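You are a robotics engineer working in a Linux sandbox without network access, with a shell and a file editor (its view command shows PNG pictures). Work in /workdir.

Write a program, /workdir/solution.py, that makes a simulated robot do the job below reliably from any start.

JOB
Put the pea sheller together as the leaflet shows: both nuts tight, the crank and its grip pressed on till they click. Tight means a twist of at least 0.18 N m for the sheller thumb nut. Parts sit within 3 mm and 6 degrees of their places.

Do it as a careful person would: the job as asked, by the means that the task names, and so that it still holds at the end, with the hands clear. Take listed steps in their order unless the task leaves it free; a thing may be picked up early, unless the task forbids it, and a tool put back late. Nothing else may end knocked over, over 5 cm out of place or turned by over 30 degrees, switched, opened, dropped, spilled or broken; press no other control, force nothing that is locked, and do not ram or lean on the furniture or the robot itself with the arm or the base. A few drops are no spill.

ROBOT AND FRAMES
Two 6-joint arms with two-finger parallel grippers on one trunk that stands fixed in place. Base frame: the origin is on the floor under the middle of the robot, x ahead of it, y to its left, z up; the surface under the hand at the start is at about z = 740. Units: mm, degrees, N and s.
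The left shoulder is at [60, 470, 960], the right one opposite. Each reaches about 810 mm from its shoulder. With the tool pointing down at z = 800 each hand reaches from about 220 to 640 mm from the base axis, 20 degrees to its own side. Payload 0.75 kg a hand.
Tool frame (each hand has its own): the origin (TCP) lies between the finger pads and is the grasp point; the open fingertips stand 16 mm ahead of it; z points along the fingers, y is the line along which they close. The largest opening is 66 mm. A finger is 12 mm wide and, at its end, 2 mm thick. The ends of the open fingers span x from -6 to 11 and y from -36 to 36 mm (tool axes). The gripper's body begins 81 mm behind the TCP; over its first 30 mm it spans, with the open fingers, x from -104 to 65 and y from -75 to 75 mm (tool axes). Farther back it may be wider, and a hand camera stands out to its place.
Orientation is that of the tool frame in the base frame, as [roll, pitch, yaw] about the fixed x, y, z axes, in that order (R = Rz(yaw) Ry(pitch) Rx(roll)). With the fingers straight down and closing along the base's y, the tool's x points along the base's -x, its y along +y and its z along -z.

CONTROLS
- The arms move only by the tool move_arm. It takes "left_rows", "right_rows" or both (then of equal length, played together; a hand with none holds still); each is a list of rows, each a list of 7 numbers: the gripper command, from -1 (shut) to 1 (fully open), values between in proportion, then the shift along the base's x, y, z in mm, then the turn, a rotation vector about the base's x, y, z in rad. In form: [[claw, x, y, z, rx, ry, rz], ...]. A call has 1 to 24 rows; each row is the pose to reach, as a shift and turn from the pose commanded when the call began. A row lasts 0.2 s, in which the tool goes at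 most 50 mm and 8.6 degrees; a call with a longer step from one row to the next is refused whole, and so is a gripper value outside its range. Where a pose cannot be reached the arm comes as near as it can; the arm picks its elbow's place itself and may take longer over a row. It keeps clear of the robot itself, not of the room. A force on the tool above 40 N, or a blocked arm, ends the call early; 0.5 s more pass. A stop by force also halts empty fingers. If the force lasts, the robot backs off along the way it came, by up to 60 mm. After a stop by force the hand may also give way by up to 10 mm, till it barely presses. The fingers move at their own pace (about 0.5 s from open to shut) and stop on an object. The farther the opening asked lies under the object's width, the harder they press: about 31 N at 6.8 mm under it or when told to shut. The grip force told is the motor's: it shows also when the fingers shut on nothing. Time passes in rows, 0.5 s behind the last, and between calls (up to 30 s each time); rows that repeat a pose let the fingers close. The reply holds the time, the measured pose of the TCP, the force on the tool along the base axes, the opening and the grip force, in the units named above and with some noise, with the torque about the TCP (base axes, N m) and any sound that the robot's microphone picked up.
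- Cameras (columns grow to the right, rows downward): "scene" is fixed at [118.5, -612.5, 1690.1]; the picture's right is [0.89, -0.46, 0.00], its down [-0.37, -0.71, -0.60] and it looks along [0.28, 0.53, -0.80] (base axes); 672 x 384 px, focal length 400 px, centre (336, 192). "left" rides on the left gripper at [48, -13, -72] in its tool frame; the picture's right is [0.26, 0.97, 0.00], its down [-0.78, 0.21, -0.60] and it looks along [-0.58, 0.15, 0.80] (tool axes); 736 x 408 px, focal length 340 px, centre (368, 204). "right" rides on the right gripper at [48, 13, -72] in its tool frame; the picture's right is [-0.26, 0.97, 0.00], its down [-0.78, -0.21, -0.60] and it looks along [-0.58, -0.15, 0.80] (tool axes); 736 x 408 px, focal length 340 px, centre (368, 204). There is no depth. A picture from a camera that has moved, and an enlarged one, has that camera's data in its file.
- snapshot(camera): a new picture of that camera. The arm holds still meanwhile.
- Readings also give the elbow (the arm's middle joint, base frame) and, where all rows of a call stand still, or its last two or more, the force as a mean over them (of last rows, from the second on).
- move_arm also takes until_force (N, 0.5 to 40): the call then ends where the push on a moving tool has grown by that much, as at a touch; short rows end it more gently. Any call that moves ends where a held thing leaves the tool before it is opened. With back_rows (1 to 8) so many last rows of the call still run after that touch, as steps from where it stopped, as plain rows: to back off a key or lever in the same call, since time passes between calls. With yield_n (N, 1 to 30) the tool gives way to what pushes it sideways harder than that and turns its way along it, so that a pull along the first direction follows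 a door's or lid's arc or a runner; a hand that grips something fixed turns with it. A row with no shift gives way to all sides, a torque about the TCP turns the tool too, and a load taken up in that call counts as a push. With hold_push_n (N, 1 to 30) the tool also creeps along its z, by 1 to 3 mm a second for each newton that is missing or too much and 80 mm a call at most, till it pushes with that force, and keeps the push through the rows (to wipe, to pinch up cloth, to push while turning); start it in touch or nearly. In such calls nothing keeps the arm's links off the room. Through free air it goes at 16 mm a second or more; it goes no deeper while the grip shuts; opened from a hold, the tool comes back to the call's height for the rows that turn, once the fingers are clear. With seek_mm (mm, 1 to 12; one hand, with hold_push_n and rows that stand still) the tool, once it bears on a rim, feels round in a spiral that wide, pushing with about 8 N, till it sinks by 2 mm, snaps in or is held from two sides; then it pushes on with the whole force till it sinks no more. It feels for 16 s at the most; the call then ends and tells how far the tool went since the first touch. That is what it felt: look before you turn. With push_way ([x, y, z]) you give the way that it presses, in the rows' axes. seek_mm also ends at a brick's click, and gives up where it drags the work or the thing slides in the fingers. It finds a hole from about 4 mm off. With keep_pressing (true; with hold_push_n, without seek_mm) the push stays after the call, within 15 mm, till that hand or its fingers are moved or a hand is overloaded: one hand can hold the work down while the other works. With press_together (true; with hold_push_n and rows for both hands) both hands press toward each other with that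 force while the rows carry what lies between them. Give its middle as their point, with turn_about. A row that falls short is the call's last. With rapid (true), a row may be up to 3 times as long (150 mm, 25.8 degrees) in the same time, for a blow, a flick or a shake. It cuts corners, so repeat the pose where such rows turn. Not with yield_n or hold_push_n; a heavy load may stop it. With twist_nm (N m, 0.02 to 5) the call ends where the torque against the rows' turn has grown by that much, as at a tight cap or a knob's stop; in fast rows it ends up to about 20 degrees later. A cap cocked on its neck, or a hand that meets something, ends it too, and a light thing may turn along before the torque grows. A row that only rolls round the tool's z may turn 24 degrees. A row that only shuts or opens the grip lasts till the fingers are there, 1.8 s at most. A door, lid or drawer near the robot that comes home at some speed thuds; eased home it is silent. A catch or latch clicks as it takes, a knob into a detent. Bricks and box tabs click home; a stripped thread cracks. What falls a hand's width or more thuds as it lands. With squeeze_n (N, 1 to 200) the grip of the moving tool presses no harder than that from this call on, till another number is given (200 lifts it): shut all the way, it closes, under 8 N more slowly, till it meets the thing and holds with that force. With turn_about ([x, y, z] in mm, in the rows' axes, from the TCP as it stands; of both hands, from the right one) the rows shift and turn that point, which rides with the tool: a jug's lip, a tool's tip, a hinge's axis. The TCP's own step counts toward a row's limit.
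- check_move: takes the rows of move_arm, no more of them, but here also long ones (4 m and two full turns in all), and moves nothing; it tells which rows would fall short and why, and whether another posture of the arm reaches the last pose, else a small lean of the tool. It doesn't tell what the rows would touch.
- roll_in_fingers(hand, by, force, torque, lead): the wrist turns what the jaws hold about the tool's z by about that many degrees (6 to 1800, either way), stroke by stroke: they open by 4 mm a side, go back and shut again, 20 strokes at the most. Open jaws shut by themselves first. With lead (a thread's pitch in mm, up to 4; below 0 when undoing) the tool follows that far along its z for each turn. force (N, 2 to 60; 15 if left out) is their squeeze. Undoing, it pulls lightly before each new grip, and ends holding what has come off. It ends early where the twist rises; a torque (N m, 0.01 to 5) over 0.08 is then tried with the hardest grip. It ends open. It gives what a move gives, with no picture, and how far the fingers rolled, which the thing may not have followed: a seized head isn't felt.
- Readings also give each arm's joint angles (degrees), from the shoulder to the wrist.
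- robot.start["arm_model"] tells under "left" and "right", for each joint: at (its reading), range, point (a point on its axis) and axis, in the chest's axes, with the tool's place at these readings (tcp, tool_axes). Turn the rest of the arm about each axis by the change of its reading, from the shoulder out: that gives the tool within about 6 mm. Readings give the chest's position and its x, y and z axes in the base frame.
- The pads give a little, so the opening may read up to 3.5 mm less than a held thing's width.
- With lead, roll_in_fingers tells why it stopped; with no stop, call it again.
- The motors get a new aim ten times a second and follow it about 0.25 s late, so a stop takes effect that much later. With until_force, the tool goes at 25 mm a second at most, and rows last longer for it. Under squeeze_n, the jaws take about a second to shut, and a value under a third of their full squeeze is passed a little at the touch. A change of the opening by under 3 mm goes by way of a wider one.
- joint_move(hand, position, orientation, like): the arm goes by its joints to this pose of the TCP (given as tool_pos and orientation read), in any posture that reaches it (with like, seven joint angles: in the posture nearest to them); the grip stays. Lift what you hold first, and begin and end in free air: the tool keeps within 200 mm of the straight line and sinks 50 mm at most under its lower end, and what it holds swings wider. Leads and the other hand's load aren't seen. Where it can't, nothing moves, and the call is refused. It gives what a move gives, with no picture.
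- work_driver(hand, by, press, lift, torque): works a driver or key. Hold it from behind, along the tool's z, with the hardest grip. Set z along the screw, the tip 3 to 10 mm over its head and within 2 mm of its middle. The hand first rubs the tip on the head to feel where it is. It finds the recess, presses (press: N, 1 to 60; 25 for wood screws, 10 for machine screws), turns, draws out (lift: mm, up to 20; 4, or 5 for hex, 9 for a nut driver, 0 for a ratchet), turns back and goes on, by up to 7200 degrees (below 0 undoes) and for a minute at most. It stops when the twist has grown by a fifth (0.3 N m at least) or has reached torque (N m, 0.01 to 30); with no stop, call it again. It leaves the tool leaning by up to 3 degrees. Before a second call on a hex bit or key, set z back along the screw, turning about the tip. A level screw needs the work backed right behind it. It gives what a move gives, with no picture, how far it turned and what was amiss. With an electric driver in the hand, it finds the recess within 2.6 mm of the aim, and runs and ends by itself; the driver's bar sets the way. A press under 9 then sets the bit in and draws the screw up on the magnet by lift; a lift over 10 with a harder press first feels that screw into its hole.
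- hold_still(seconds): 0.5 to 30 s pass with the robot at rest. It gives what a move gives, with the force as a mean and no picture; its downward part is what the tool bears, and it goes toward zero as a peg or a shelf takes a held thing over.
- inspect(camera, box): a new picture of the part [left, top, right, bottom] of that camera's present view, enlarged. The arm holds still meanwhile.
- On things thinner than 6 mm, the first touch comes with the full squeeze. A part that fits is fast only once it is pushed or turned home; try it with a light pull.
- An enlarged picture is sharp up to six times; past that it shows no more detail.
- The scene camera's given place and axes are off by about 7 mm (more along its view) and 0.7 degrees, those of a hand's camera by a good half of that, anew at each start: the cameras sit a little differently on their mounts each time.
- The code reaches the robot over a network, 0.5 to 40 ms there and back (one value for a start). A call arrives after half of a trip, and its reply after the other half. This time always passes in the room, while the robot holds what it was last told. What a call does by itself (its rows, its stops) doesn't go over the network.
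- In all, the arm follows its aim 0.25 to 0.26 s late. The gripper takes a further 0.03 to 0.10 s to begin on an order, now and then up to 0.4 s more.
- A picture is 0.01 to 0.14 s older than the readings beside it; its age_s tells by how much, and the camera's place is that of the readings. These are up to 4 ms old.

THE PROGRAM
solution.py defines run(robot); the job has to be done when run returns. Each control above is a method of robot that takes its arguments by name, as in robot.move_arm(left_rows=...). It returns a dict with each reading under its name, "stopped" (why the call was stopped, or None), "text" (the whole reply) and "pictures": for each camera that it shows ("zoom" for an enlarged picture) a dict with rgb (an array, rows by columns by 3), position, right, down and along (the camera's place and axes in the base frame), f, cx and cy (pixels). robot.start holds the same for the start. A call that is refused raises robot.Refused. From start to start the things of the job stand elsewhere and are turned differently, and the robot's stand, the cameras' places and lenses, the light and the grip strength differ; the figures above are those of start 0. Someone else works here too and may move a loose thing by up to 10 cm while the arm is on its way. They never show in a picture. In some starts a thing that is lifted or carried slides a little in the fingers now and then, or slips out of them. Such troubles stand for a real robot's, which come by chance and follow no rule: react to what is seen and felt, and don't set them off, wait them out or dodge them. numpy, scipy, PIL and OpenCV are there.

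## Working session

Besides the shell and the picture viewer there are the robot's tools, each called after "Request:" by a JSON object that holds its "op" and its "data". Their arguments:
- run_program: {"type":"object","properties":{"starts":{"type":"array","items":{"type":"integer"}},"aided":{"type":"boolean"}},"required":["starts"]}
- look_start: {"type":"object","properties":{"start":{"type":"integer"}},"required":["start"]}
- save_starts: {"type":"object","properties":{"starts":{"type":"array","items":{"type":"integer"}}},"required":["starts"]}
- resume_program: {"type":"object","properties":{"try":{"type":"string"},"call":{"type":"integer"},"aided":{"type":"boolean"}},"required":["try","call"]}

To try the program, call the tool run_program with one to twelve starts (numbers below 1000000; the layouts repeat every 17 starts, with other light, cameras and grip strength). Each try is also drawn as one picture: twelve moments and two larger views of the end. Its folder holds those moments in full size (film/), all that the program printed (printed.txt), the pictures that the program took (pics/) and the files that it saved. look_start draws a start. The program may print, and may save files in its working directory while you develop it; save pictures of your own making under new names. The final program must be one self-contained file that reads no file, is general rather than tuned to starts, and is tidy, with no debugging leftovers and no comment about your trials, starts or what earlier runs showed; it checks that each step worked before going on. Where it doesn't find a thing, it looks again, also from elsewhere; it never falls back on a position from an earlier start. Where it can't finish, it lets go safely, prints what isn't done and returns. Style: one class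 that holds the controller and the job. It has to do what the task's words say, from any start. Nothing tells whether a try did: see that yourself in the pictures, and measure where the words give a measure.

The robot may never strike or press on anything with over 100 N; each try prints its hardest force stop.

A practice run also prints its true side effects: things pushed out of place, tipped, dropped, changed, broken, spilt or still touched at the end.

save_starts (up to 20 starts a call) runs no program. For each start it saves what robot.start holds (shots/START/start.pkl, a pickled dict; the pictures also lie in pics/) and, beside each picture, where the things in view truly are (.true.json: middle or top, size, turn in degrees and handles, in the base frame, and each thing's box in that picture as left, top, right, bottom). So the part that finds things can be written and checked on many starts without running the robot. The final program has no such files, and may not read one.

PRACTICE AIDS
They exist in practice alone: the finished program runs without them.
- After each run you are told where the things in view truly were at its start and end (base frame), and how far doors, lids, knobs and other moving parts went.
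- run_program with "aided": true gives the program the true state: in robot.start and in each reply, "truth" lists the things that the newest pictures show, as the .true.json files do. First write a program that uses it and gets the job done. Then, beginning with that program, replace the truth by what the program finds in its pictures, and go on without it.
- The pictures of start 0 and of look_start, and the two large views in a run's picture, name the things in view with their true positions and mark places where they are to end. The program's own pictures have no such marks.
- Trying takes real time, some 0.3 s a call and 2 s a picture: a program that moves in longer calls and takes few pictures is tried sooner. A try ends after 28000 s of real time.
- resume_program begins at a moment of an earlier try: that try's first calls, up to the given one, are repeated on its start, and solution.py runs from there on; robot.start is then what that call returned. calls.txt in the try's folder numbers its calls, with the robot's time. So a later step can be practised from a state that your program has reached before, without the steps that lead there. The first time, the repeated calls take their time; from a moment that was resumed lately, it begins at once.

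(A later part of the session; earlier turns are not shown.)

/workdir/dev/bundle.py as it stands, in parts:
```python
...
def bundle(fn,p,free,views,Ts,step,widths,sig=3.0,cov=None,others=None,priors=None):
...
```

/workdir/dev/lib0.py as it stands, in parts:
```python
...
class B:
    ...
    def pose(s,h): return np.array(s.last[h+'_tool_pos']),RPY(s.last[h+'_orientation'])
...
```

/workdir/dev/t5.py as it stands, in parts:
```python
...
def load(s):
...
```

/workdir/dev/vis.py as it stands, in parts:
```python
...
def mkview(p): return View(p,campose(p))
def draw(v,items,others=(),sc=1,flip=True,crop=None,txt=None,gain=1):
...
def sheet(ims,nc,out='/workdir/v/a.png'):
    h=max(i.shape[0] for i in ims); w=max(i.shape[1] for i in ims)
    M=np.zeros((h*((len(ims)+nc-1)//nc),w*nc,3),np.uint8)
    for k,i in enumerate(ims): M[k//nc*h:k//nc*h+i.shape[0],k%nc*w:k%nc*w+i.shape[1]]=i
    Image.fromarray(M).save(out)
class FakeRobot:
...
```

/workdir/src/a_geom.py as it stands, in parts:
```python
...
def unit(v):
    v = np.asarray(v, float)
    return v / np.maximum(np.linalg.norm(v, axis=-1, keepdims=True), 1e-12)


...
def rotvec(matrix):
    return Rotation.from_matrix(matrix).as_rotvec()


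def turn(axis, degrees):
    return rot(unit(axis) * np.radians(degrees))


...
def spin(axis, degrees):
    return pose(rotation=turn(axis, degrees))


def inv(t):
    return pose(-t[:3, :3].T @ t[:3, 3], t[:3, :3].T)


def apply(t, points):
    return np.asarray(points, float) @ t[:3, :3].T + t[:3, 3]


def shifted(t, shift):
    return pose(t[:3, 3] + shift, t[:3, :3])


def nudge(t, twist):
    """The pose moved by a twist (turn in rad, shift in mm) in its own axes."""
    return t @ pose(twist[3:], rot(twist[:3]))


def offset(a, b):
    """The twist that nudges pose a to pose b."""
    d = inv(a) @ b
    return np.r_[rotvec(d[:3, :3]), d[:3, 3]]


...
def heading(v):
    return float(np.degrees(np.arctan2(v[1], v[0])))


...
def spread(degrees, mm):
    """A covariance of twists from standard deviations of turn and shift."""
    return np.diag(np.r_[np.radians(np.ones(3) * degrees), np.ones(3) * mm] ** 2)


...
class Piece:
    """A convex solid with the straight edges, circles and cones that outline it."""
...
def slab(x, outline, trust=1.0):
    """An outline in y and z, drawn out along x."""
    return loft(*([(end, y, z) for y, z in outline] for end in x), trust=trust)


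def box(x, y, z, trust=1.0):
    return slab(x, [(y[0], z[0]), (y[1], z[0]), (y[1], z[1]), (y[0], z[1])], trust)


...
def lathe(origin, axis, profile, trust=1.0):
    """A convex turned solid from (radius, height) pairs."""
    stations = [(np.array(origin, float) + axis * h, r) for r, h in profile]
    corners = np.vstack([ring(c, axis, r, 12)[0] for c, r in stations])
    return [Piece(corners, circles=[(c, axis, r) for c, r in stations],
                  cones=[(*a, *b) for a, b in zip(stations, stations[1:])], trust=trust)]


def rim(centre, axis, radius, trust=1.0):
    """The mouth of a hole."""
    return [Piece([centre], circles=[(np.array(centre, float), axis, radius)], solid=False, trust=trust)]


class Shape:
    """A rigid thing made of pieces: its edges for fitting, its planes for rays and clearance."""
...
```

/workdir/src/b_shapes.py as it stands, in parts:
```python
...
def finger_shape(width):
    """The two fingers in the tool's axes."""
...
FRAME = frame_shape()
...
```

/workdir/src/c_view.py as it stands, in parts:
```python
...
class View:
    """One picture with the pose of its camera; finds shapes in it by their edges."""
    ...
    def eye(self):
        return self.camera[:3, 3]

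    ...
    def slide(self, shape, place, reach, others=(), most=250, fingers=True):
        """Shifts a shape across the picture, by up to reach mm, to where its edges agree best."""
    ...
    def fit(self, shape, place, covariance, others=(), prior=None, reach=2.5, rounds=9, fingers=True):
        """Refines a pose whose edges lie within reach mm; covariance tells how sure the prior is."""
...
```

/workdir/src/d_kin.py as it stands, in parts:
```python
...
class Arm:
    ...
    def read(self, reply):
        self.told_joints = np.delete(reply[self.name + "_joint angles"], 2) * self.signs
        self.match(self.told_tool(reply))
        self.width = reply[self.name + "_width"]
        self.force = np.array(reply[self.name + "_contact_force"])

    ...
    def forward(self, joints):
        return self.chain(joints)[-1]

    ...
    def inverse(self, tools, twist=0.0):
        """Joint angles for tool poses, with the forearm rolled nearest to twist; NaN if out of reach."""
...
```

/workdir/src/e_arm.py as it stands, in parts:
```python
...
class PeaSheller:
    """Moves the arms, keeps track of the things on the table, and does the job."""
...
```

```bash
cd /workdir && python3 - <<'E'
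exec(open('dev/vis.py').read())
M=pickle.load(open('runs/011_start1/moves.pkl','rb'))
j=PeaSheller(FakeRobot(1)); A={a.name:a for a in j.arms}
rows=[]
for m in M:
    a=A[m['h']]; p=m['path']; G=a.forward(p[-1]); T=a.forward(m['q1']); S=a.forward(m['q0']); P=a.forward(p[-2] if len(p)>1 else m['q0'])
    e=T[:3,3]-G[:3,3]; r=np.degrees(rotvec(T[:3,:3]@G[:3,:3].T))
    print(m['h'][0],len(p),'shift',(G[:3,3]-S[:3,3]).round(0),'turn',np.degrees(rotvec(G[:3,:3]@S[:3,:3].T)).round(0),'e',e.round(1),r.round(1),'last',(G[:3,3]-P[:3,3]).round(0))
E
sed -n 1,12p runs/011_start1/calls.txt
```

```text
r 23 shift [ -21. -280.   10.] turn [ 0. -0. -0.] e [-0.9  0.4  7. ] [ 0.7 -1.6 -0.1] last [0. 0. 0.]
l 29 shift [  46.   26. -132.] turn [  5. -17. -55.] e [0.6 0.  3.8] [-0.3  0.  -0.1] last [0. 0. 0.]
l 50 shift [109.  35. -30.] turn [ -0.  -3. -64.] e [ 0.8 -2.  -0.3] [-0.1 -0.1  0. ] last [0. 0. 0.]
l 36 shift [ -74. -133.   11.] turn [ 57. -40. -91.] e [-1.4  2.  -1.2] [-0.   0.3  0.8] last [-0.  0. -7.]
l 24 shift [96. 26. 41.] turn [-16.  26.  34.] e [-1.   0.1  0.7] [ 0.4 -0.5 -0.9] last [0. 0. 0.]
l 61 shift [-55.  83. -77.] turn [-27.  31. 140.] e [1.2 1.7 1.9] [0.1 0.  0.3] last [ -0.   0. -11.]
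l 22 shift [-127.  214.  114.] turn [25.  6. 40.] e [-0.3 -1.3  1.6] [ 0.  -0.5 -0.2] last [0. 0. 0.]
r 33 shift [ 57. 493. -61.] turn [ 22. -11.  12.] e [-1.3  0.7 -1.2] [-0.   0.2  0.3] last [0. 0. 0.]
r 36 shift [113. -47. -48.] turn [ 34.  59. -45.] e [ 0.6 -0.  -1.9] [-0.6  0.3 -0.7] last [0. 0. 0.]
r 51 shift [-83. 108.  36.] turn [-32. -15. -33.] e [-1.1 -0.9 -5.6] [-0.8  0.3  0.8] last [ 0.  0. -1.]
r 4 shift [-7.  0. 23.] turn [ 1. -1. -1.] e [ 0.8  1.8 -7.7] [-0.5  0.2 -0.1] last [0. 0. 0.]
r 100 shift [ 35. -50. -48.] turn [  70.   49. -146.] e [-1.2  0.5  0.2] [-0.5  1.  -0.2] last [0. 0. 0.]
r 46 shift [-108. -503.  107.] turn [  15.   24. -107.] e [-0.7  3.   6.2] [-0.5 -1.   0.2] last [0. 0. 0.]
l 25 shift [   5.   77. -196.] turn [  6.   1. -27.] e [-0.6 -0.3  0.7] [-0.  -0.3  0.3] last [0. 0. 0.]
l 31 shift [  9. -12.   0.] turn [-0.  0. 60.] e [ 1.8 -0.5  0.2] [-0.4 -0.5 -0.3] last [0. 0. 0.]
l 59 shift [-0. 30. -0.] turn [-12.   0. -95.] e [-0.9  1.2 -0.7] [ 0.6 -0.1  0.2] last [0. 0. 0.]
l 24 shift [  8. -26.   2.] turn [ 19.   1. -91.] e [-0.8 -0.3 -1.1] [ 0.2 -0.1  0.1] last [0. 0. 0.]
l 67 shift [104. -57.  -0.] turn [-58. -23. 140.] e [-0.5  0.9  0.2] [ 0.2 -0.3 -0.3] last [-0.  1. -2.]
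l 81 shift [ 35. -70.   0.] turn [-0.  0. 60.] e [-0.4 -1.6 -2.8] [-0.3 -0.1 -0. ] last [ -0.  -0. -13.]
l 114 shift [  7. 136.   3.] turn [   0.   -0. -120.] e [0.3 0.9 2.1] [0.2 0.  0.1] last [ -0.   0. -13.]
l 33 shift [ 44. -80.  33.] turn [ 51.  -7. -86.] e [ 2.2 -0.3  1. ] [-0.   0.4  0.2] last [0. 0. 0.]
l 59 shift [-24.   2. -35.] turn [-57. -23. 141.] e [-2.8 -0.7 -4.5] [0.  0.5 0. ] last [0. 0. 0.]
l 61 shift [ 38. -68.   5.] turn [ 0. -0. 60.] e [-0.1  1.5  0.9] [-0.1  0.1  0.1] last [ -0.   0. -13.]
l 106 shift [  7. 133.  -0.] turn [  -0.   -0. -120.] e [-1.1 -1.7 -2.3] [ 0.2 -0.1  0. ] last [ -0.   0. -13.]
l 31 shift [ 46. -77.  36.] turn [ 51.  -8. -86.] e [-0.5  0.7 -1. ] [-0.   0.4  0.3] last [0. 0. 0.]
l 73 shift [-274.   11.  162.] turn [-16. -19. 151.] e [1.1 0.6 6.2] [ 0.2 -0.5 -0.4] last [0. 0. 0.]
r 29 shift [ 157.  294. -195.] turn [  5. -16.   4.] e [-0.1 -4.3  2. ] [-0.1  0.2 -0.2] last [0. 0. 0.]
r 51 shift [ 18. -26.  -2.] turn [-15.  -9.  79.] e [ 0.1  0.8 -6.2] [-0.2  0.4 -0.1] last [0. 0. 0.]
r 83 shift [-1. 68.  5.] turn [  21.   -0. -139.] e [-1.7 -0.7 -5.5] [0.4 0.3 0.3] last [0. 0. 0.]
r 25 shift [ 45. -52.  12.] turn [35. 28. -7.] e [ 0.8 -0.  -0.3] [-0.5 -0.3  0.2] last [0. 0. 0.]
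r 34 shift [-249.  -18.   -6.] turn [-24. -39.  89.] e [0.2 1.3 4.3] [ 0.6  0.4 -0.3] last [0. 0. 0.]
r 44 shift [ 18. -39.  -5.] turn [-0. -1. 60.] e [ 0.3 -0.1  1.5] [ 0.3  0.3 -0.1] last [0. 0. 0.]
r 68 shift [ 6. 72. -2.] turn [  -1.    0. -120.] e [0.2 0.8 2.4] [-0.2  0.3  0.4] last [0. 0. 0.]
r 28 shift [ 45. -53.   2.] turn [35. 30. -3.] e [-1.2 -1.4 -5.3] [-0.8  0.1  0.1] last [0. 0. 0.]
r 28 shift [  99. -120.    4.] turn [-15. -45.  59.] e [-0.9 -0.   0.6] [-0.   0.8 -0.3] last [0. 0. 0.]
r 53 shift [ 22. -44.  -1.] turn [ 0. -1. 60.] e [1.2 0.8 0.7] [ 0.2 -0.2 -0.1] last [0. 0. 0.]
r 96 shift [-2. 78. -2.] turn [  21.    1. -139.] e [-0.9  1.3 -1.1] [-0.1 -0.1  0.1] last [0. 0. 0.]
r 23 shift [ 32. -54.  12.] turn [ 37.   7. -64.] e [ 0.2 -1.1 -1.8] [-0.   0.2 -0.1] last [0. 0. 0.]
r 57 shift [-147.  -43.  -25.] turn [ -1.  -6. 121.] e [0.6 0.  3. ] [ 0.  -0.3 -0. ] last [0. 0. 0.]
r 23 shift [-5.  4. -4.] turn [-0.  0. 60.] e [ 0.8  0.4 -0.6] [ 0.4 -0.1  0.1] last [0. 0. 0.]
r 26 shift [ 8. -0. -1.] turn [ -5.   2. -62.] e [0.9 0.6 1.3] [0.3 0.2 0.3] last [0. 0. 0.]
r 47 shift [-12. -19.  -2.] turn [  -0.    0. -120.] e [ 0.3 -1.   1.9] [ 0.  -0.1 -0.2] last [0. 0. 0.]
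r 38 shift [-17. 348.   6.] turn [-49. -36. 119.] e [-3.1 -3.8 -7.1] [-0.7  0.7 -0.1] last [ -0.  -0. -10.]
r 64 shift [ 42. -36.  22.] turn [-43.  -7.  92.] e [ 0.7  2.5 -3. ] [-0.2  1.7  0.1] last [0. 0. 0.]
r 96 shift [-2. 85.  2.] turn [-69.  -0. 162.] e [ 0.5  1.3 -1. ] [-0.1  0.6  0.3] last [0. 0. 0.]
r 31 shift [ 61. -64.  14.] turn [32. 35. 18.] e [ 0.1 -1.8 -3.5] [-0.6  0.  -0.1] last [0. 0. 0.]
1 2.6 s move_arm
2 5.0 s move_arm
3 5.0 s snapshot
4 8.1 s move_arm
5 8.2 s snapshot
6 12.5 s move_arm
7 12.5 s snapshot
8 14.8 s move_arm
9 14.8 s snapshot
10 20.4 s move_arm
11 20.4 s snapshot
12 22.6 s move_arm
```

```bash
cd /workdir && cat > dev/shapes_p.py <<'E'
def moved(P,T):
    R=T[:3,:3]
    return [Piece(apply(T,q.corners),[(apply(T,a),apply(T,b)) for a,b in q.lines],[(apply(T,c),R@ax,r) for c,ax,r in q.circles],[(apply(T,a),ra,apply(T,b),rb) for a,ra,b,rb in q.cones],q.solid,q.trust) for q in P]
def posed(fn): return lambda p: moved(fn(p),pose((p['X'],p['Y'],p['Z']),turn(Z,p['A'])))
def frame_p(p):
    P=box((-p['bx'],p['bx']),(-p['by0'],p['by1']),(0,p['bt']),.4)
    for s in(-1,1):
        x=(s*p['px']-p['pt'],s*p['px']+p['pt'])
        P+=box(x,(-p['yo'],p['yo']),(p['bt'],p['zs']))
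        P+=box(x,(-p['yo'],-p['yi']),(p['zs'],p['zf']))+box(x,(p['yi'],p['yo']),(p['zs'],p['zb']))
        P+=lathe((s*p['px'],p['ys'],0),Z,[(3,p['zb']),(3,p['zt']-2.5),(1.2,p['zt'])])
        for t in(-1,1):
            P+=slab(x,[(t*p['yo'],p['ze0']),(t*p['ye'],p['ze1']),(t*p['ye'],p['ze']),(t*p['yo'],p['ze'])])
            P+=lathe((s*p['px'],t*p['yp'],0),Z,[(p['rp'],p['ze']),(p['rp'],p['zp']-2),(1.2,p['zp'])])
            z=(p['bt'],p['zr'])
            P+=box((s*p['rx'],s*(p['rx']+p['rw'])),(t*(p['cy']-p['rl']),t*(p['cy']+p['rl'])),z,.6)
            P+=box((-p['rl2'],p['rl2']),(t*(p['cy']+s*p['ry']),t*(p['cy']+s*(p['ry']+p['rw']))),z,.6)
    return P
frame0=dict(bx=78,by0=102,by1=102,bt=10,px=62,pt=5.8,yo=28.9,yi=11.15,zs=59.3,zf=140.2,zb=140.2,ys=20,zt=165,ze0=39.5,ze1=61.5,ze=69.4,ye=52,yp=42,rp=2.9,zp=89.5,zr=15.6,rx=44.5,rw=3.5,cy=64,rl=28,rl2=36,ry=31)
def fork_p(p):
    P=box((-p['g'],p['g']),(-p['b'],p['b']),(0,p['s']))
    for s in(-1,1):
        P+=box((-p['g'],p['g']),(s*p['u'],s*p['b']),(p['s'],p['h']))
        x=(s*p['g'],s*p['t'])
        P+=box(x,(-p['w'],p['w']),(0,p['s']))
        for t in(-1,1): P+=box(x,(t*p['u'],t*p['w']),(p['s'],p['h']))
    return P
fork0=dict(g=7,b=10.3,s=13.5,u=5.5,h=49,t=10,w=15)
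def roller_p(p):
    o=(0,0,0)
    P=lathe(o,X,[(p['R']-1.5,-p['L']),(p['R'],1.5-p['L']),(p['R'],p['L']-1.5),(p['R']-1.5,p['L'])])
    for s in(-1,1):
        P+=lathe(o,s*X,[(p['rc'],p['L']),(p['rc'],p['Lc'])])+lathe(o,s*X,[(p['rs'],p['Lc']),(p['rs'],p['La' if s<0 else 'Lb'])])
    if 'Le' in p: P+=lathe(o,X,[(p['re'],p['Lb']),(p['re'],p['Le']-1.5),(p['re']-1.5,p['Le'])])
    return P
cream0=dict(R=15,L=35,rc=7.5,Lc=50,rs=5,La=76,Lb=76)
green0=dict(cream0,Lb=82,re=4,Le=100)
def guide_p(p):
    P=box((-p['w'],p['w']),(-p['d0'],p['d1']),(p['z0'],p['z1']))
    P+=box((-p['c']+p['R']-1,p['c']-p['R']+1),(-p['b'],p['b']),(p['zb0'],p['zb']))
    for s in(-1,1):
        P+=box((s*p['wi'],s*p['w']),(-p['d0'],p['d1']),(p['z1'],p['h']))
        P+=lathe((s*p['c'],0,0),Z,[(p['R'],0),(p['R'],p['zr'])])+rim((s*p['c'],0,p['zr']),Z,p['r'])
    return P
guide0=dict(w=23,wi=21,d0=20,d1=20,z0=10,z1=13,c=62,R=7.5,b=3.5,zb0=0,zb=10,h=29,zr=10,r=4)
def catcher_p(p):
    a,b,t=p['a'],p['b'],p['t']; P=box((-a,a),(-b,b),(0,p['f']))
    for s in(-1,1): P+=box((s*(a-t),s*a),(-b,b),(p['f'],p['h']))+box((t-a,a-t),(s*(b-t),s*b),(p['f'],p['h']))
    return P
white0=dict(a=42.5,b=29,t=3,f=3,h=30)
def bridge_p(p):
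    P=box((-p['a'],p['a']),(-p['b0'],p['b1']),(0,p['t']))+box((-p['l'],p['l']),(p['hy']-p['w'],p['hy']+p['w']),(p['t'],p['h']),.5)
    for s in(-1,1): P+=rim((s*p['c'],20,p['t']),Z,p['r'])
    return P
bridge0=dict(a=74,b0=26,b1=29,t=8,l=30,w=6,hy=0,h=24,c=62,r=4)
def crank_p(p):
    return lathe((0,0,0),Z,[(p['R'],0),(p['R'],p['h']-1),(p['R']-1,p['h'])])+box((p['R']-2,p['L']-p['r']+2),(-p['w'],p['w']),(p['z0'],p['z1']))+lathe((p['L'],0,0),Z,[(p['r'],p['z0']),(p['r'],p['z2'])])+lathe((p['L'],0,0),Z,[(p['rp'],p['z2']),(p['rp'],p['H']-1),(p['rp']-1,p['H'])])
crank0=dict(R=12,h=22,L=52,r=10,w=6.5,z0=0,z1=8,z2=10,rp=3,H=28)
def grip_p(p):
    return lathe((0,0,0),Z,[(p['r'],0),(p['r'],p['a'])])+lathe((0,0,0),Z,[(p['r'],p['a']),(p['R'],p['b']),(p['R2'],p['c']),(p['rt'],p['h'])])
grip0=dict(r=9,a=22,R=11,b=29,R2=10,c=35,rt=6.5,h=40)
def block_p(p):
    P=box((-p['g'],p['g']),(-p['b'],p['b']),(0,p['h']))+lathe((0,0,0),Z,[(p['r'],p['h']),(p['r'],p['H']-1.5),(p['r']-1.2,p['H'])])
    for s in(-1,1): P+=box((s*p['g'],s*p['t']),(-p['w'],p['w']),(0,p['h']))
    return P
block0=dict(g=7,b=10.3,h=14,t=10,w=15,r=3.5,H=24)
def nut_p(p): return lathe((0,0,0),Z,[(p['R'],p['z0']),(p['R'],p['h']-.8),(p['R']-.8,p['h'])])+rim((0,0,p['h']),Z,p['r'])
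nut0=dict(R=13,z0=4,h=17,r=3.8)
def spring_p(p): return lathe((0,0,0),Z,[(p['R'],0),(p['R'],p['h'])])+rim((0,0,p['h']),Z,p['r'])
spring0=dict(R=6.5,h=17,r=4)
E
cat > dev/t9.py <<'E'
exec(open('dev/vis.py').read()); exec(open('dev/bundle.py').read()); exec(open('dev/shapes_p.py').read())
S=pickle.load(open('runs/011_start1/shots.pkl','rb'))
def vw(d):
    v=View(d['pic'],d['camera']); v.fingers=[(finger_shape(66),d['tool'])]; return v
J=dict(frame=(frame_p,frame0,(460.4,138,740,-74.5)),fork=(fork_p,fork0,(317,511,749,15)),cream=(roller_p,cream0,(500,440,766,-90)),green=(roller_p,green0,(565,440,766,-90)),guide=(guide_p,guide0,(495,-130,749,-90)),white=(catcher_p,white0,(307,-169,749,80)),bridge=(bridge_p,bridge0,(480,-308,749,153)),crank=(crank_p,crank0,(330,-340,740,-90)),grip=(grip_p,grip0,(410,-20,749,0)))
ims=[]
for k in sys.argv[1:]:
    fn,p0,P=J[k]; V=[vw(d) for d in S[k]]; Sh=Shape(fn(p0),1.5); T=pose(P[:3],turn(Z,P[3]))
    if k!='frame':
        best=None
        for a in ((0,) if k not in('crank','bridge') else range(0,360,10) if k=='crank' else (0,180)):
            T1=T@spin(Z,a); r=[v.slide(Sh,T1,35 if k in('crank','grip') else 10) for v in V]
            A=sum(np.eye(3)-np.outer(u,u) for u in [unit(apply(t,Sh.centre)-v.eye) for (t,s),v in zip(r,V)]); b=sum((np.eye(3)-np.outer(u,u))@v.eye for u,v in [(unit(apply(t,Sh.centre)-v.eye),v) for (t,s),v in zip(r,V)])
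            c=np.linalg.solve(A,b); sc=sum(s for t,s in r)
            if best is None or sc>best[0]: best=(sc,shifted(T1,c-apply(T1,Sh.centre)))
        T=best[1]
    p=dict(p0,X=0,Y=0,Z=0,A=0); print(k,T[:3,3])
    free=[x for x in p if not(x=='A' and k=='grip') and not(k=='frame' and x in('Z',))]
    p,Ts=bundle(posed(fn),p,free,V,[T]*len(V),1.5 if k!='frame' else 3,[1.5]*4+[.7]*4+[.3]*5,cov=spread(.15,.3),priors=[T]*len(V))
    F=T@pose((p['X'],p['Y'],p['Z']),turn(Z,p['A'])); print('   pose',F[:3,3],heading(F[:3,0]),'centre',apply(F,Shape(fn(p)).centre),'slack',np.array([offset(T,t)[3:] for t in Ts]).ravel())
    Sh=Shape(posed(fn)(p),1 if k!='frame' else 3); ims+=[draw(v,[(Sh,t)],crop=(490,400)) for v,t in list(zip(V,Ts))[:3]]
sheet(ims,3)
E
python3 dev/t9.py frame fork cream green
```

```text
frame [460.4 138.  740. ]
score 0.495 bx=76.89(0.16) by0=102.02(0.16) by1=100.68(0.35) bt=11.10(0.30) px=62.06(0.06) pt=5.81(0.03) yo=28.96(0.05) yi=11.18(0.05) zs=59.04(0.30) zf=140.10(0.23) zb=140.41(0.23) ys=19.98(0.09) zt=164.82(0.23) ze0=39.21(0.51) ze1=60.88(0.51) ze=69.12(0.24) ye=51.78(0.15) yp=42.07(0.07) rp=2.86(0.05) zp=89.09(0.24) zr=16.73(0.29) rx=45.53(0.12) rw=3.55(0.11) cy=64.32(0.09) rl=28.14(0.31) rl2=35.91(0.26) ry=31.82(0.10) X=0.76(0.11) Y=0.20(0.12) A=-0.10(0.06)
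   pose [460.8  137.32 740.  ] -74.59532056388764 centre [460.15 137.14 822.41] slack [ 0.05 -0.13 -0.05  0.05  0.91 -0.22 -0.16 -0.11 -0.1  -0.15 -1.21  0.14  0.1  -0.49 -0.4  -0.37 -0.07 -0.06  0.44  0.79 -0.09  0.45  0.19  0.16 -0.18 -0.07  0.24 -0.26
  0.17  0.41]
fork [309.45 511.44 749.39]
score 0.752 g=6.69(0.05) b=10.38(0.07) s=8.66(0.59) u=5.60(0.04) h=48.66(0.44) t=9.94(0.04) w=14.93(0.06) X=0.36(0.17) Y=-0.26(0.16) Z=-0.34(0.62) A=-0.23(0.13)
   pose [309.86 511.27 749.04] 14.7746972896374 centre [309.86 511.27 773.37] slack [-0.12  0.34 -0.14  0.17  0.02 -0.02 -0.   -0.1   0.13 -0.04 -0.26  0.02]
cream [494.19 442.76 764.28]
score 0.711 R=15.00(0.03) L=36.21(0.06) rc=7.51(0.04) Lc=51.49(0.10) rs=5.02(0.03) La=76.41(0.15) Lb=76.00(0.22) X=1.28(0.16) Y=-0.50(0.17) Z=1.02(0.22) A=0.04(0.09)
   pose [493.68 441.48 765.31] -89.95760735674081 centre [493.68 441.69 765.31] slack [-0.21  0.17 -0.26  0.28 -0.03  0.03 -0.08  0.49 -0.24  0.02 -0.63  0.48]
green [559.07 441.99 764.98]
score 0.753 R=14.96(0.03) L=36.21(0.06) rc=7.53(0.04) Lc=51.48(0.10) rs=5.02(0.03) La=76.38(0.14) Lb=82.09(0.18) re=3.76(0.08) Le=100.55(0.35) X=-0.06(0.16) Y=-0.26(0.18) Z=0.73(0.22) A=0.07(0.09)
   pose [558.8  442.05 765.71] -89.9289825707167 centre [558.82 429.97 765.71] slack [-0.79  0.07 -0.05  0.43  0.09 -0.14  0.15  0.29 -0.1   0.21 -0.46  0.3 ]
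```

View /workdir/v/a.png

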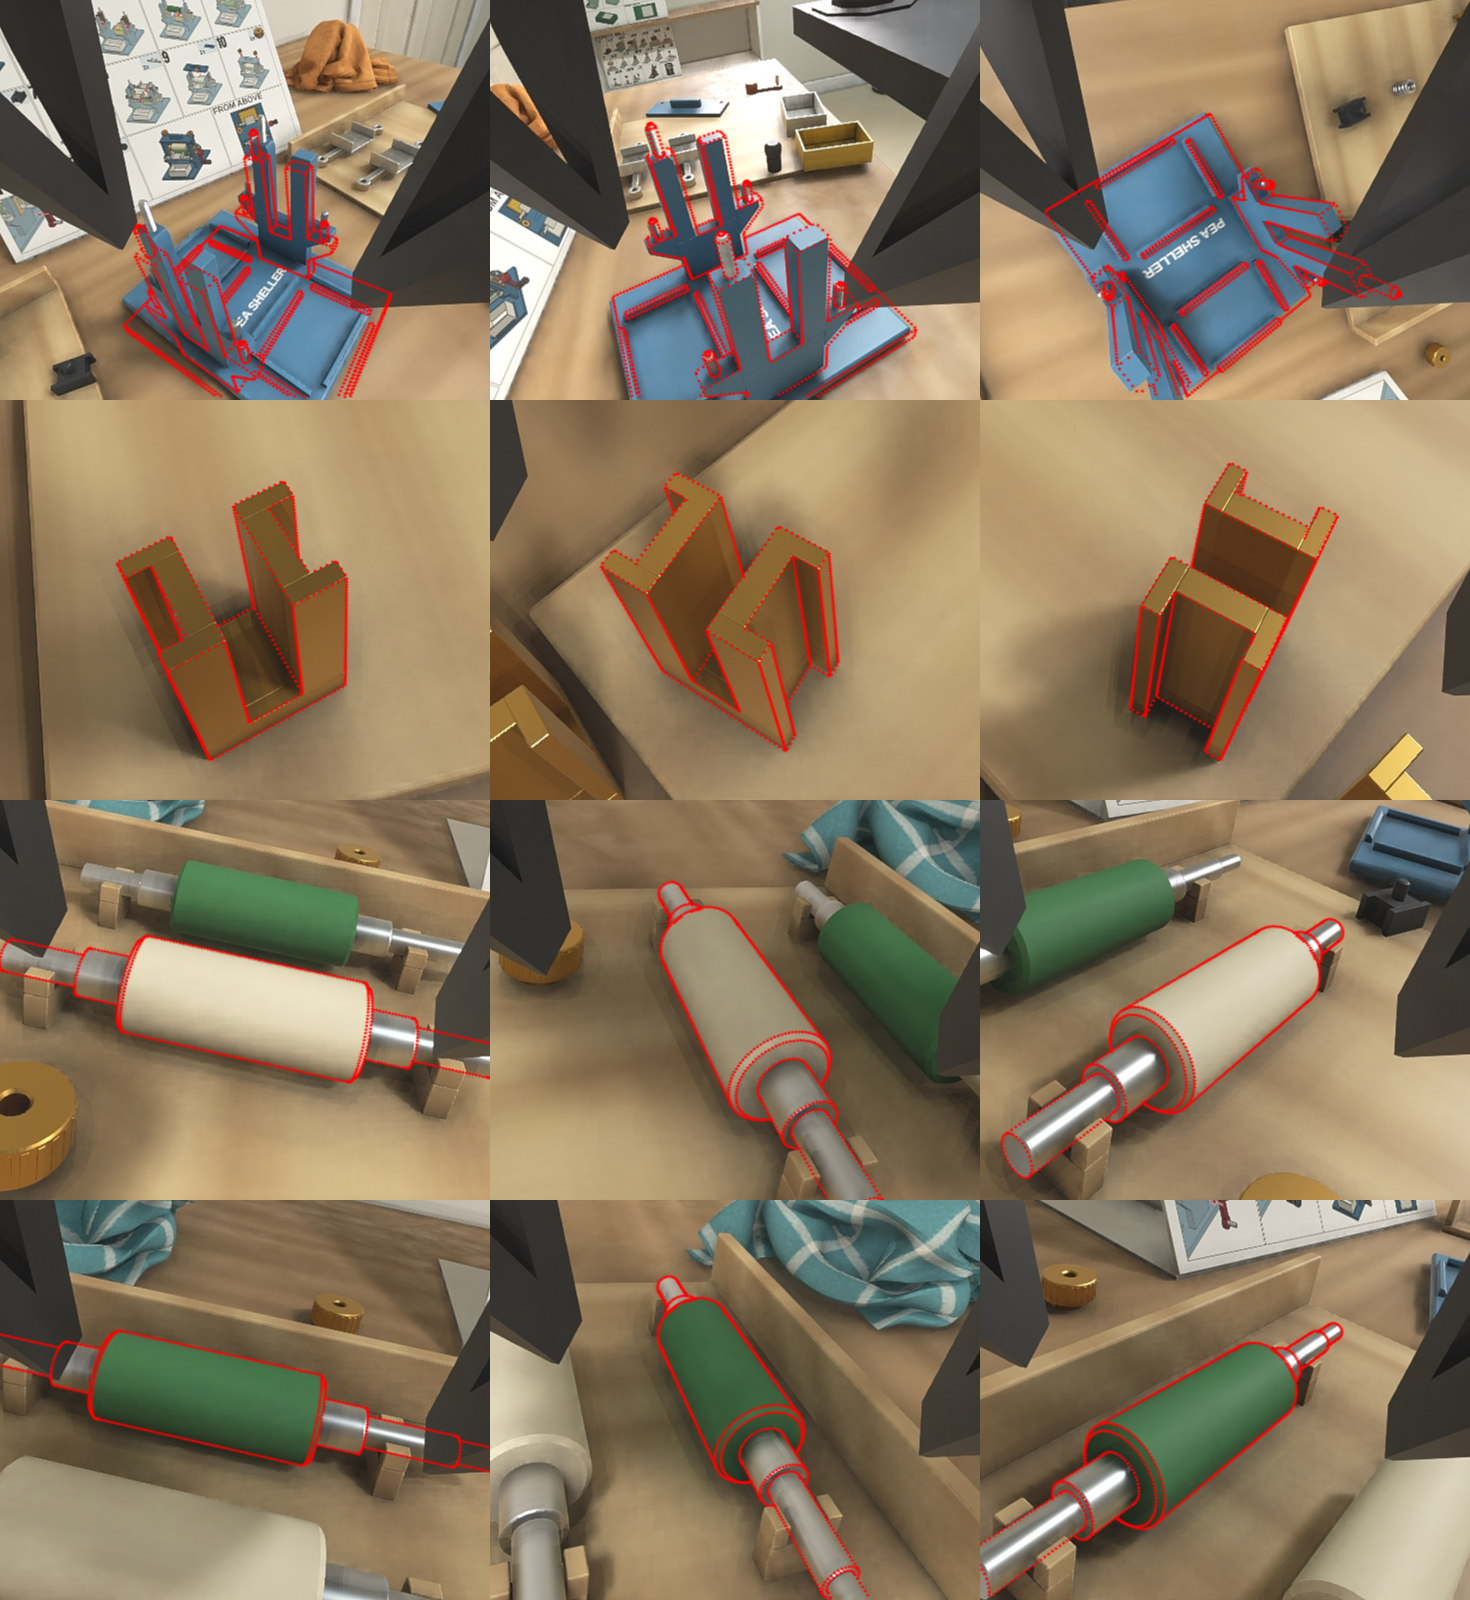

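```bash
cd /workdir && python3 dev/t9.py guide white bridge crank grip && cat > dev/t10.py <<'E'
exec(open('dev/vis.py').read()); exec(open('dev/shapes_p.py').read())
from scipy.optimize import least_squares
S=pickle.load(open('runs/011_start1/shots.pkl','rb'))
j=PeaSheller(FakeRobot(1)); L,R=j.arms
def vw(d):
    v=View(d['pic'],d['camera']); v.fingers=[(finger_shape(66),d['tool'])]; return v
st=pickle.load(open('runs/011_start1/state.pkl','rb'))
fk=Shape(fork_p(dict(g=6.69,b=10.38,s=8.66,u=5.6,h=48.7,t=9.94,w=14.93)),1.5); rp=dict(R=15,L=36.2,rc=7.5,Lc=51.5,rs=5,La=76.2,Lb=76.2)
cr=Shape(roller_p(rp)); gr=Shape(roller_p(dict(rp,Lb=82,re=3.8,Le=100.4)))
obs=[]
for k,sh,B,T in (('fork',fk,(309.9,511.3,749,14.8),(317,511,749,15)),('cream',cr,(493.7,441.5,765.3,-90),(500,440,766,-90)),('green',gr,(558.8,442,765.7,-90),(565,440,766,-90)),('frame',FRAME,(460.4,138,740,-74.5),(465,137,740,-75))):
    for i,d in enumerate(S[k]):
        if k=='frame' and i in(0,5): continue
        a=R if k=='frame' and i>4 else L
        v=vw(d); f=v.fit(sh,pose(B[:3],turn(Z,B[3])),spread([.01 if k in('cream','green') else 1,1,1],2),reach=3)
        if k=='frame' and i!=4 and i!=9: continue
        q=a.inverse(d['tool']); obs.append((a,q,inv(d['tool'])@d['camera'],inv(d['camera'])@f.pose,f.information,pose(T[:3],turn(Z,T[3])),k))
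for base in (0,1):
    def res(x):
        r=[]
        for a,q,M,Z_,I,T,k in obs:
            if a is not L: continue
            C=pose(x[12:15]*base)@a.forward(q+x[:6])@nudge(M,np.r_[np.radians(x[6:9]),x[9:12]])
            e=offset(C@Z_,T); W=np.linalg.cholesky(np.linalg.inv(np.linalg.inv(I+np.eye(6)*1e-3)+spread(.3,.6))).T; r+=list(W@e)
        return np.r_[r,x/np.r_[[1]*6,[.2]*3,[.4]*3,[5]*3]]
    s=least_squares(res,np.zeros(15)); print(base,s.cost,s.x)
E
python3 dev/t10.py
```

```text
guide [ 490.18 -129.    750.5 ]
score 0.582 w=22.23(0.06) wi=22.21(0.06) d0=19.92(0.08) d1=19.92(0.09) z0=11.75(0.36) z1=14.41(0.33) c=62.23(0.16) R=7.97(0.06) b=3.83(0.04) zb0=0.02(0.38) zb=11.32(0.32) h=28.15(0.34) zr=10.88(0.31) r=3.61(0.11) X=0.19(0.16) Y=-0.03(0.18) Z=-0.92(0.44) A=0.01(0.08)
   pose [ 490.15 -129.19  749.59] -89.99445813231065 centre [ 490.15 -129.19  763.67] slack [-0.   -0.   -0.45  0.1   0.24 -0.12  0.15 -0.19  0.2  -0.23 -0.06  0.37]
white [ 302.03 -167.69  749.34]
score 0.683 a=42.55(0.08) b=29.01(0.06) t=2.80(0.04) f=3.21(0.19) h=29.03(0.18) X=-0.48(0.16) Y=-0.26(0.17) Z=0.26(0.35) A=-0.43(0.09)
   pose [ 302.21 -168.2   749.6 ] 79.57041189538081 centre [ 302.21 -168.2   764.12] slack [-0.07 -0.08 -0.15 -0.02 -0.11  0.02 -0.03  0.11 -0.05  0.11  0.08  0.18]
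bridge [ 476.42 -306.56  750.34]
score 0.801 a=73.99(0.13) b0=26.10(0.14) b1=28.73(0.11) t=8.05(0.14) l=29.06(0.15) w=5.15(0.06) hy=-0.31(0.13) h=23.60(0.18) c=62.11(0.15) r=3.72(0.07) X=0.80(0.17) Y=0.03(0.19) Z=-0.72(0.33) A=-0.47(0.08)
   pose [ 475.7  -306.22  749.62] 152.53161352547457 centre [ 475.09 -307.39  761.42] slack [-0.22  0.36 -0.06  0.01 -0.15 -0.11  0.16  0.02 -0.    0.06 -0.23  0.16]
crank [ 341.21 -351.83  735.82]
score 0.723 R=11.99(0.07) h=22.30(0.96) L=52.04(0.31) r=9.98(0.08) w=6.66(0.06) z0=0.10(1.16) z1=7.86(0.99) z2=8.90(0.99) rp=3.47(0.06) H=28.58(0.99) X=-0.89(0.19) Y=-0.41(0.17) Z=4.49(1.24) A=3.11(0.11)
   pose [ 342.15 -351.58  740.32] 173.11380471511094 centre [ 317.32 -348.58  754.61] slack [ 0.09  0.24  0.01 -0.12 -0.01 -0.06 -0.16 -0.01  0.03  0.18 -0.22  0.06]
grip [386.37 -47.69 761.74]
score 0.136 r=7.89(0.13) a=21.16(0.78) R=9.83(0.21) b=29.78(0.78) R2=10.46(0.14) c=35.94(0.75) rt=7.60(0.20) h=38.98(0.70) X=-0.05(0.23) Y=-0.25(0.21) Z=-0.21(0.69)
   pose [386.33 -47.94 761.52] 0.0 centre [386.33 -47.94 781.02] slack [ 0.   -0.02  0.   -0.01  0.   -0.    0.02  0.01 -0.01 -0.01 -0.01  0.01]
0 64.73662780447945 [-0.14  0.58 -1.16  0.06  0.3  -0.19  0.1  -0.02 -0.07  0.17 -0.09  0.89  0.    0.    0.  ]
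1 16.399416188629317 [-0.42 -0.14  0.13 -0.02 -0.01 -0.39  0.   -0.1  -0.12  0.08  0.09 -0.13  7.2   1.76 -0.22]
```

View /workdir/v/a.png

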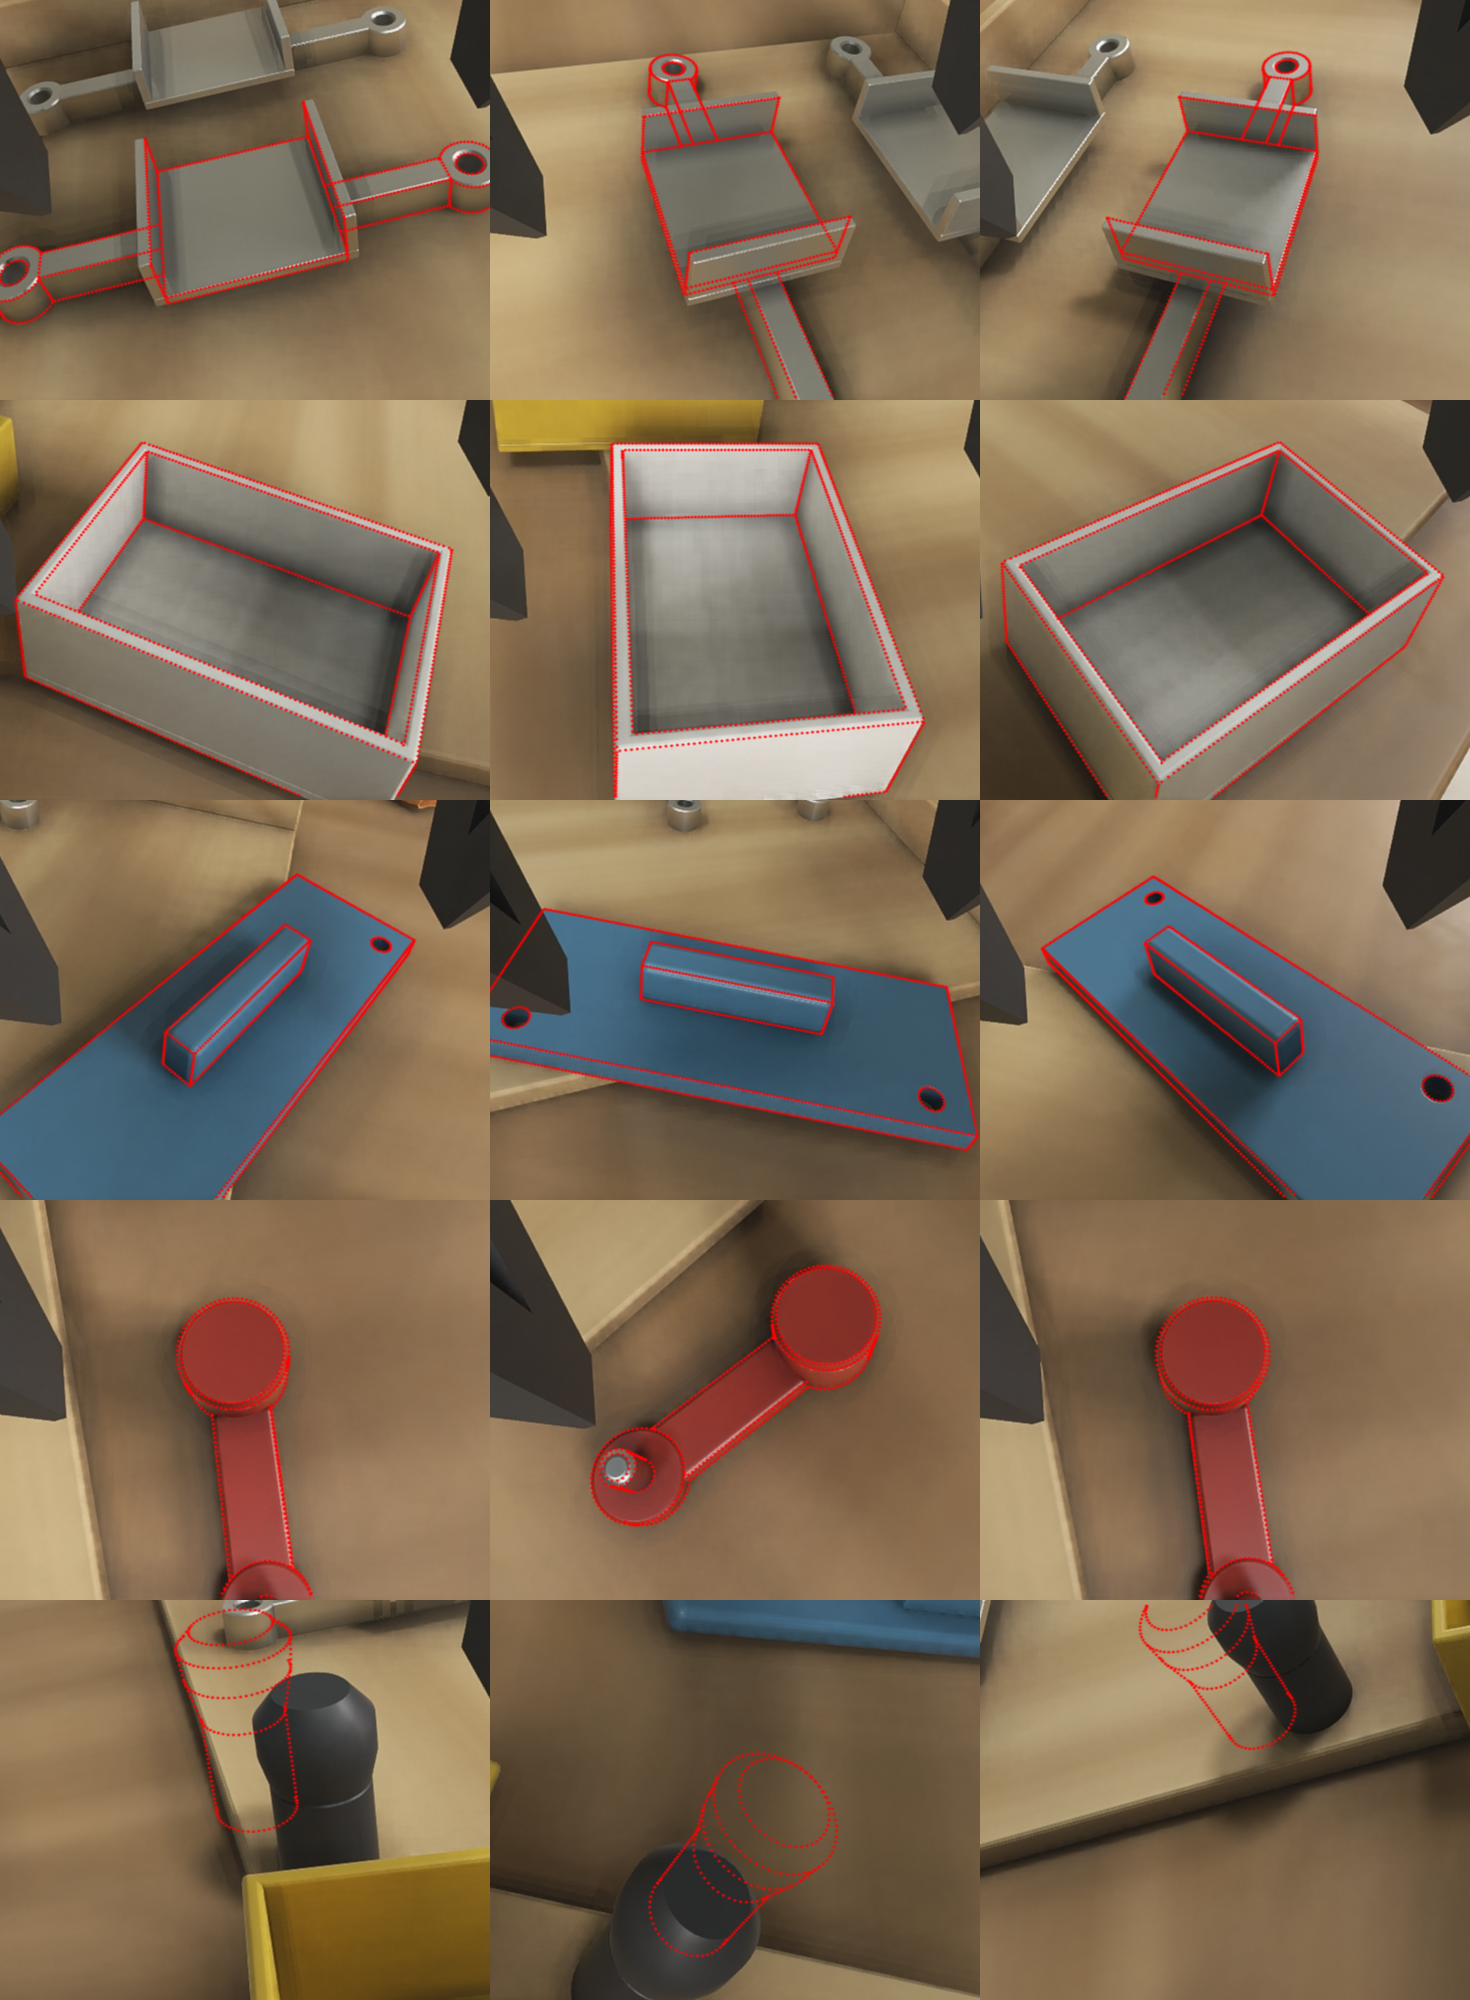

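```bash
cd /workdir && sed -i 's/guide0=dict(w=23,wi=21,d0=20,d1=20,z0=10,z1=13,c=62,R=7.5,b=3.5,zb0=0,zb=10,h=29,zr=10,r=4)/guide0=dict(w=24.5,wi=22,d0=20,d1=20,z0=11,z1=14,c=62,R=8,b=3.8,zb0=0,zb=11,h=29,zr=11,r=3.6)/' dev/shapes_p.py && python3 dev/t9.py guide && cat > dev/t11.py <<'E'
exec(open('dev/vis.py').read()); exec(open('dev/bundle.py').read()); exec(open('dev/shapes_p.py').read())
ims=[]
for k,fn,p0,P,fixed in (('blockA',block_p,dict(block0,g=6.7,b=10.38),(382,330,749,-171),('w',)),('nut',nut_p,nut0,(447,487,749,0),('R',)),('spring',spring_p,spring0,(372,399,749,0),('R',)),('grip',grip_p,grip0,(385,-45,749,0),('R',))):
    V=[mkview(pickle.load(open(f'runs/007_start1/{k}{i}.pkl','rb'))) for i in range(4)]; Sh=Shape(fn(p0),1); Ts=[]
    if k=='grip': V=V[1:]
    for v in V:
        best=None
        for a in (-4,0,4):
          for dz in (-8,0,8):
            T=v.slide(Sh,pose(np.array(P[:3])+v.camera[:3,2]*dz,turn(Z,P[3]+a)),45 if k=='grip' else 22)[0]; f=v.fit(Sh,T,spread(3,6),reach=3,rounds=12)
            if best is None or f.score>best.score: best=f
        Ts.append(best.pose)
    p,Ts=bundle(fn,p0,[x for x in p0 if x not in fixed],V,Ts,1,[1]*4+[.5]*4+[.2]*5,cov=spread(2,6))
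    Sh=Shape(fn(p),.8); ims+=[draw(v,[(Sh,t)],crop=(360,300),gain=1.5) for v,t in zip(V,Ts)]
sheet(ims,4)
E
python3 dev/t11.py
```

```text
guide [ 490.25 -128.82  749.29]
score 0.696 w=25.05(0.06) wi=22.21(0.06) d0=19.94(0.08) d1=19.90(0.09) z0=11.80(0.34) z1=14.49(0.32) c=62.23(0.16) R=7.97(0.06) b=3.84(0.04) zb0=0.10(0.38) zb=11.37(0.32) h=28.33(0.34) zr=10.96(0.31) r=3.60(0.11) X=0.39(0.16) Y=-0.10(0.18) Z=0.15(0.43) A=0.03(0.09)
   pose [ 490.14 -129.21  749.44] -89.97294516021138 centre [ 490.12 -129.21  763.6 ] slack [-0.01 -0.   -0.34  0.15  0.24 -0.01  0.13 -0.14  0.15 -0.26 -0.1   0.19]
score 0.741 g=6.71(0.04) b=10.43(0.05) h=13.64(0.14) t=10.00(0.04) r=3.50(0.04) H=24.16(0.20)
score 0.685 z0=5.41(1.74) h=16.33(1.73) r=3.15(0.06)
score 0.595 h=16.48(0.55) r=3.95(0.07)
score 0.676 r=9.46(0.06) a=22.06(0.35) b=28.31(0.41) R2=10.92(0.08) c=34.84(0.38) rt=6.86(0.08) h=40.05(0.45)
```

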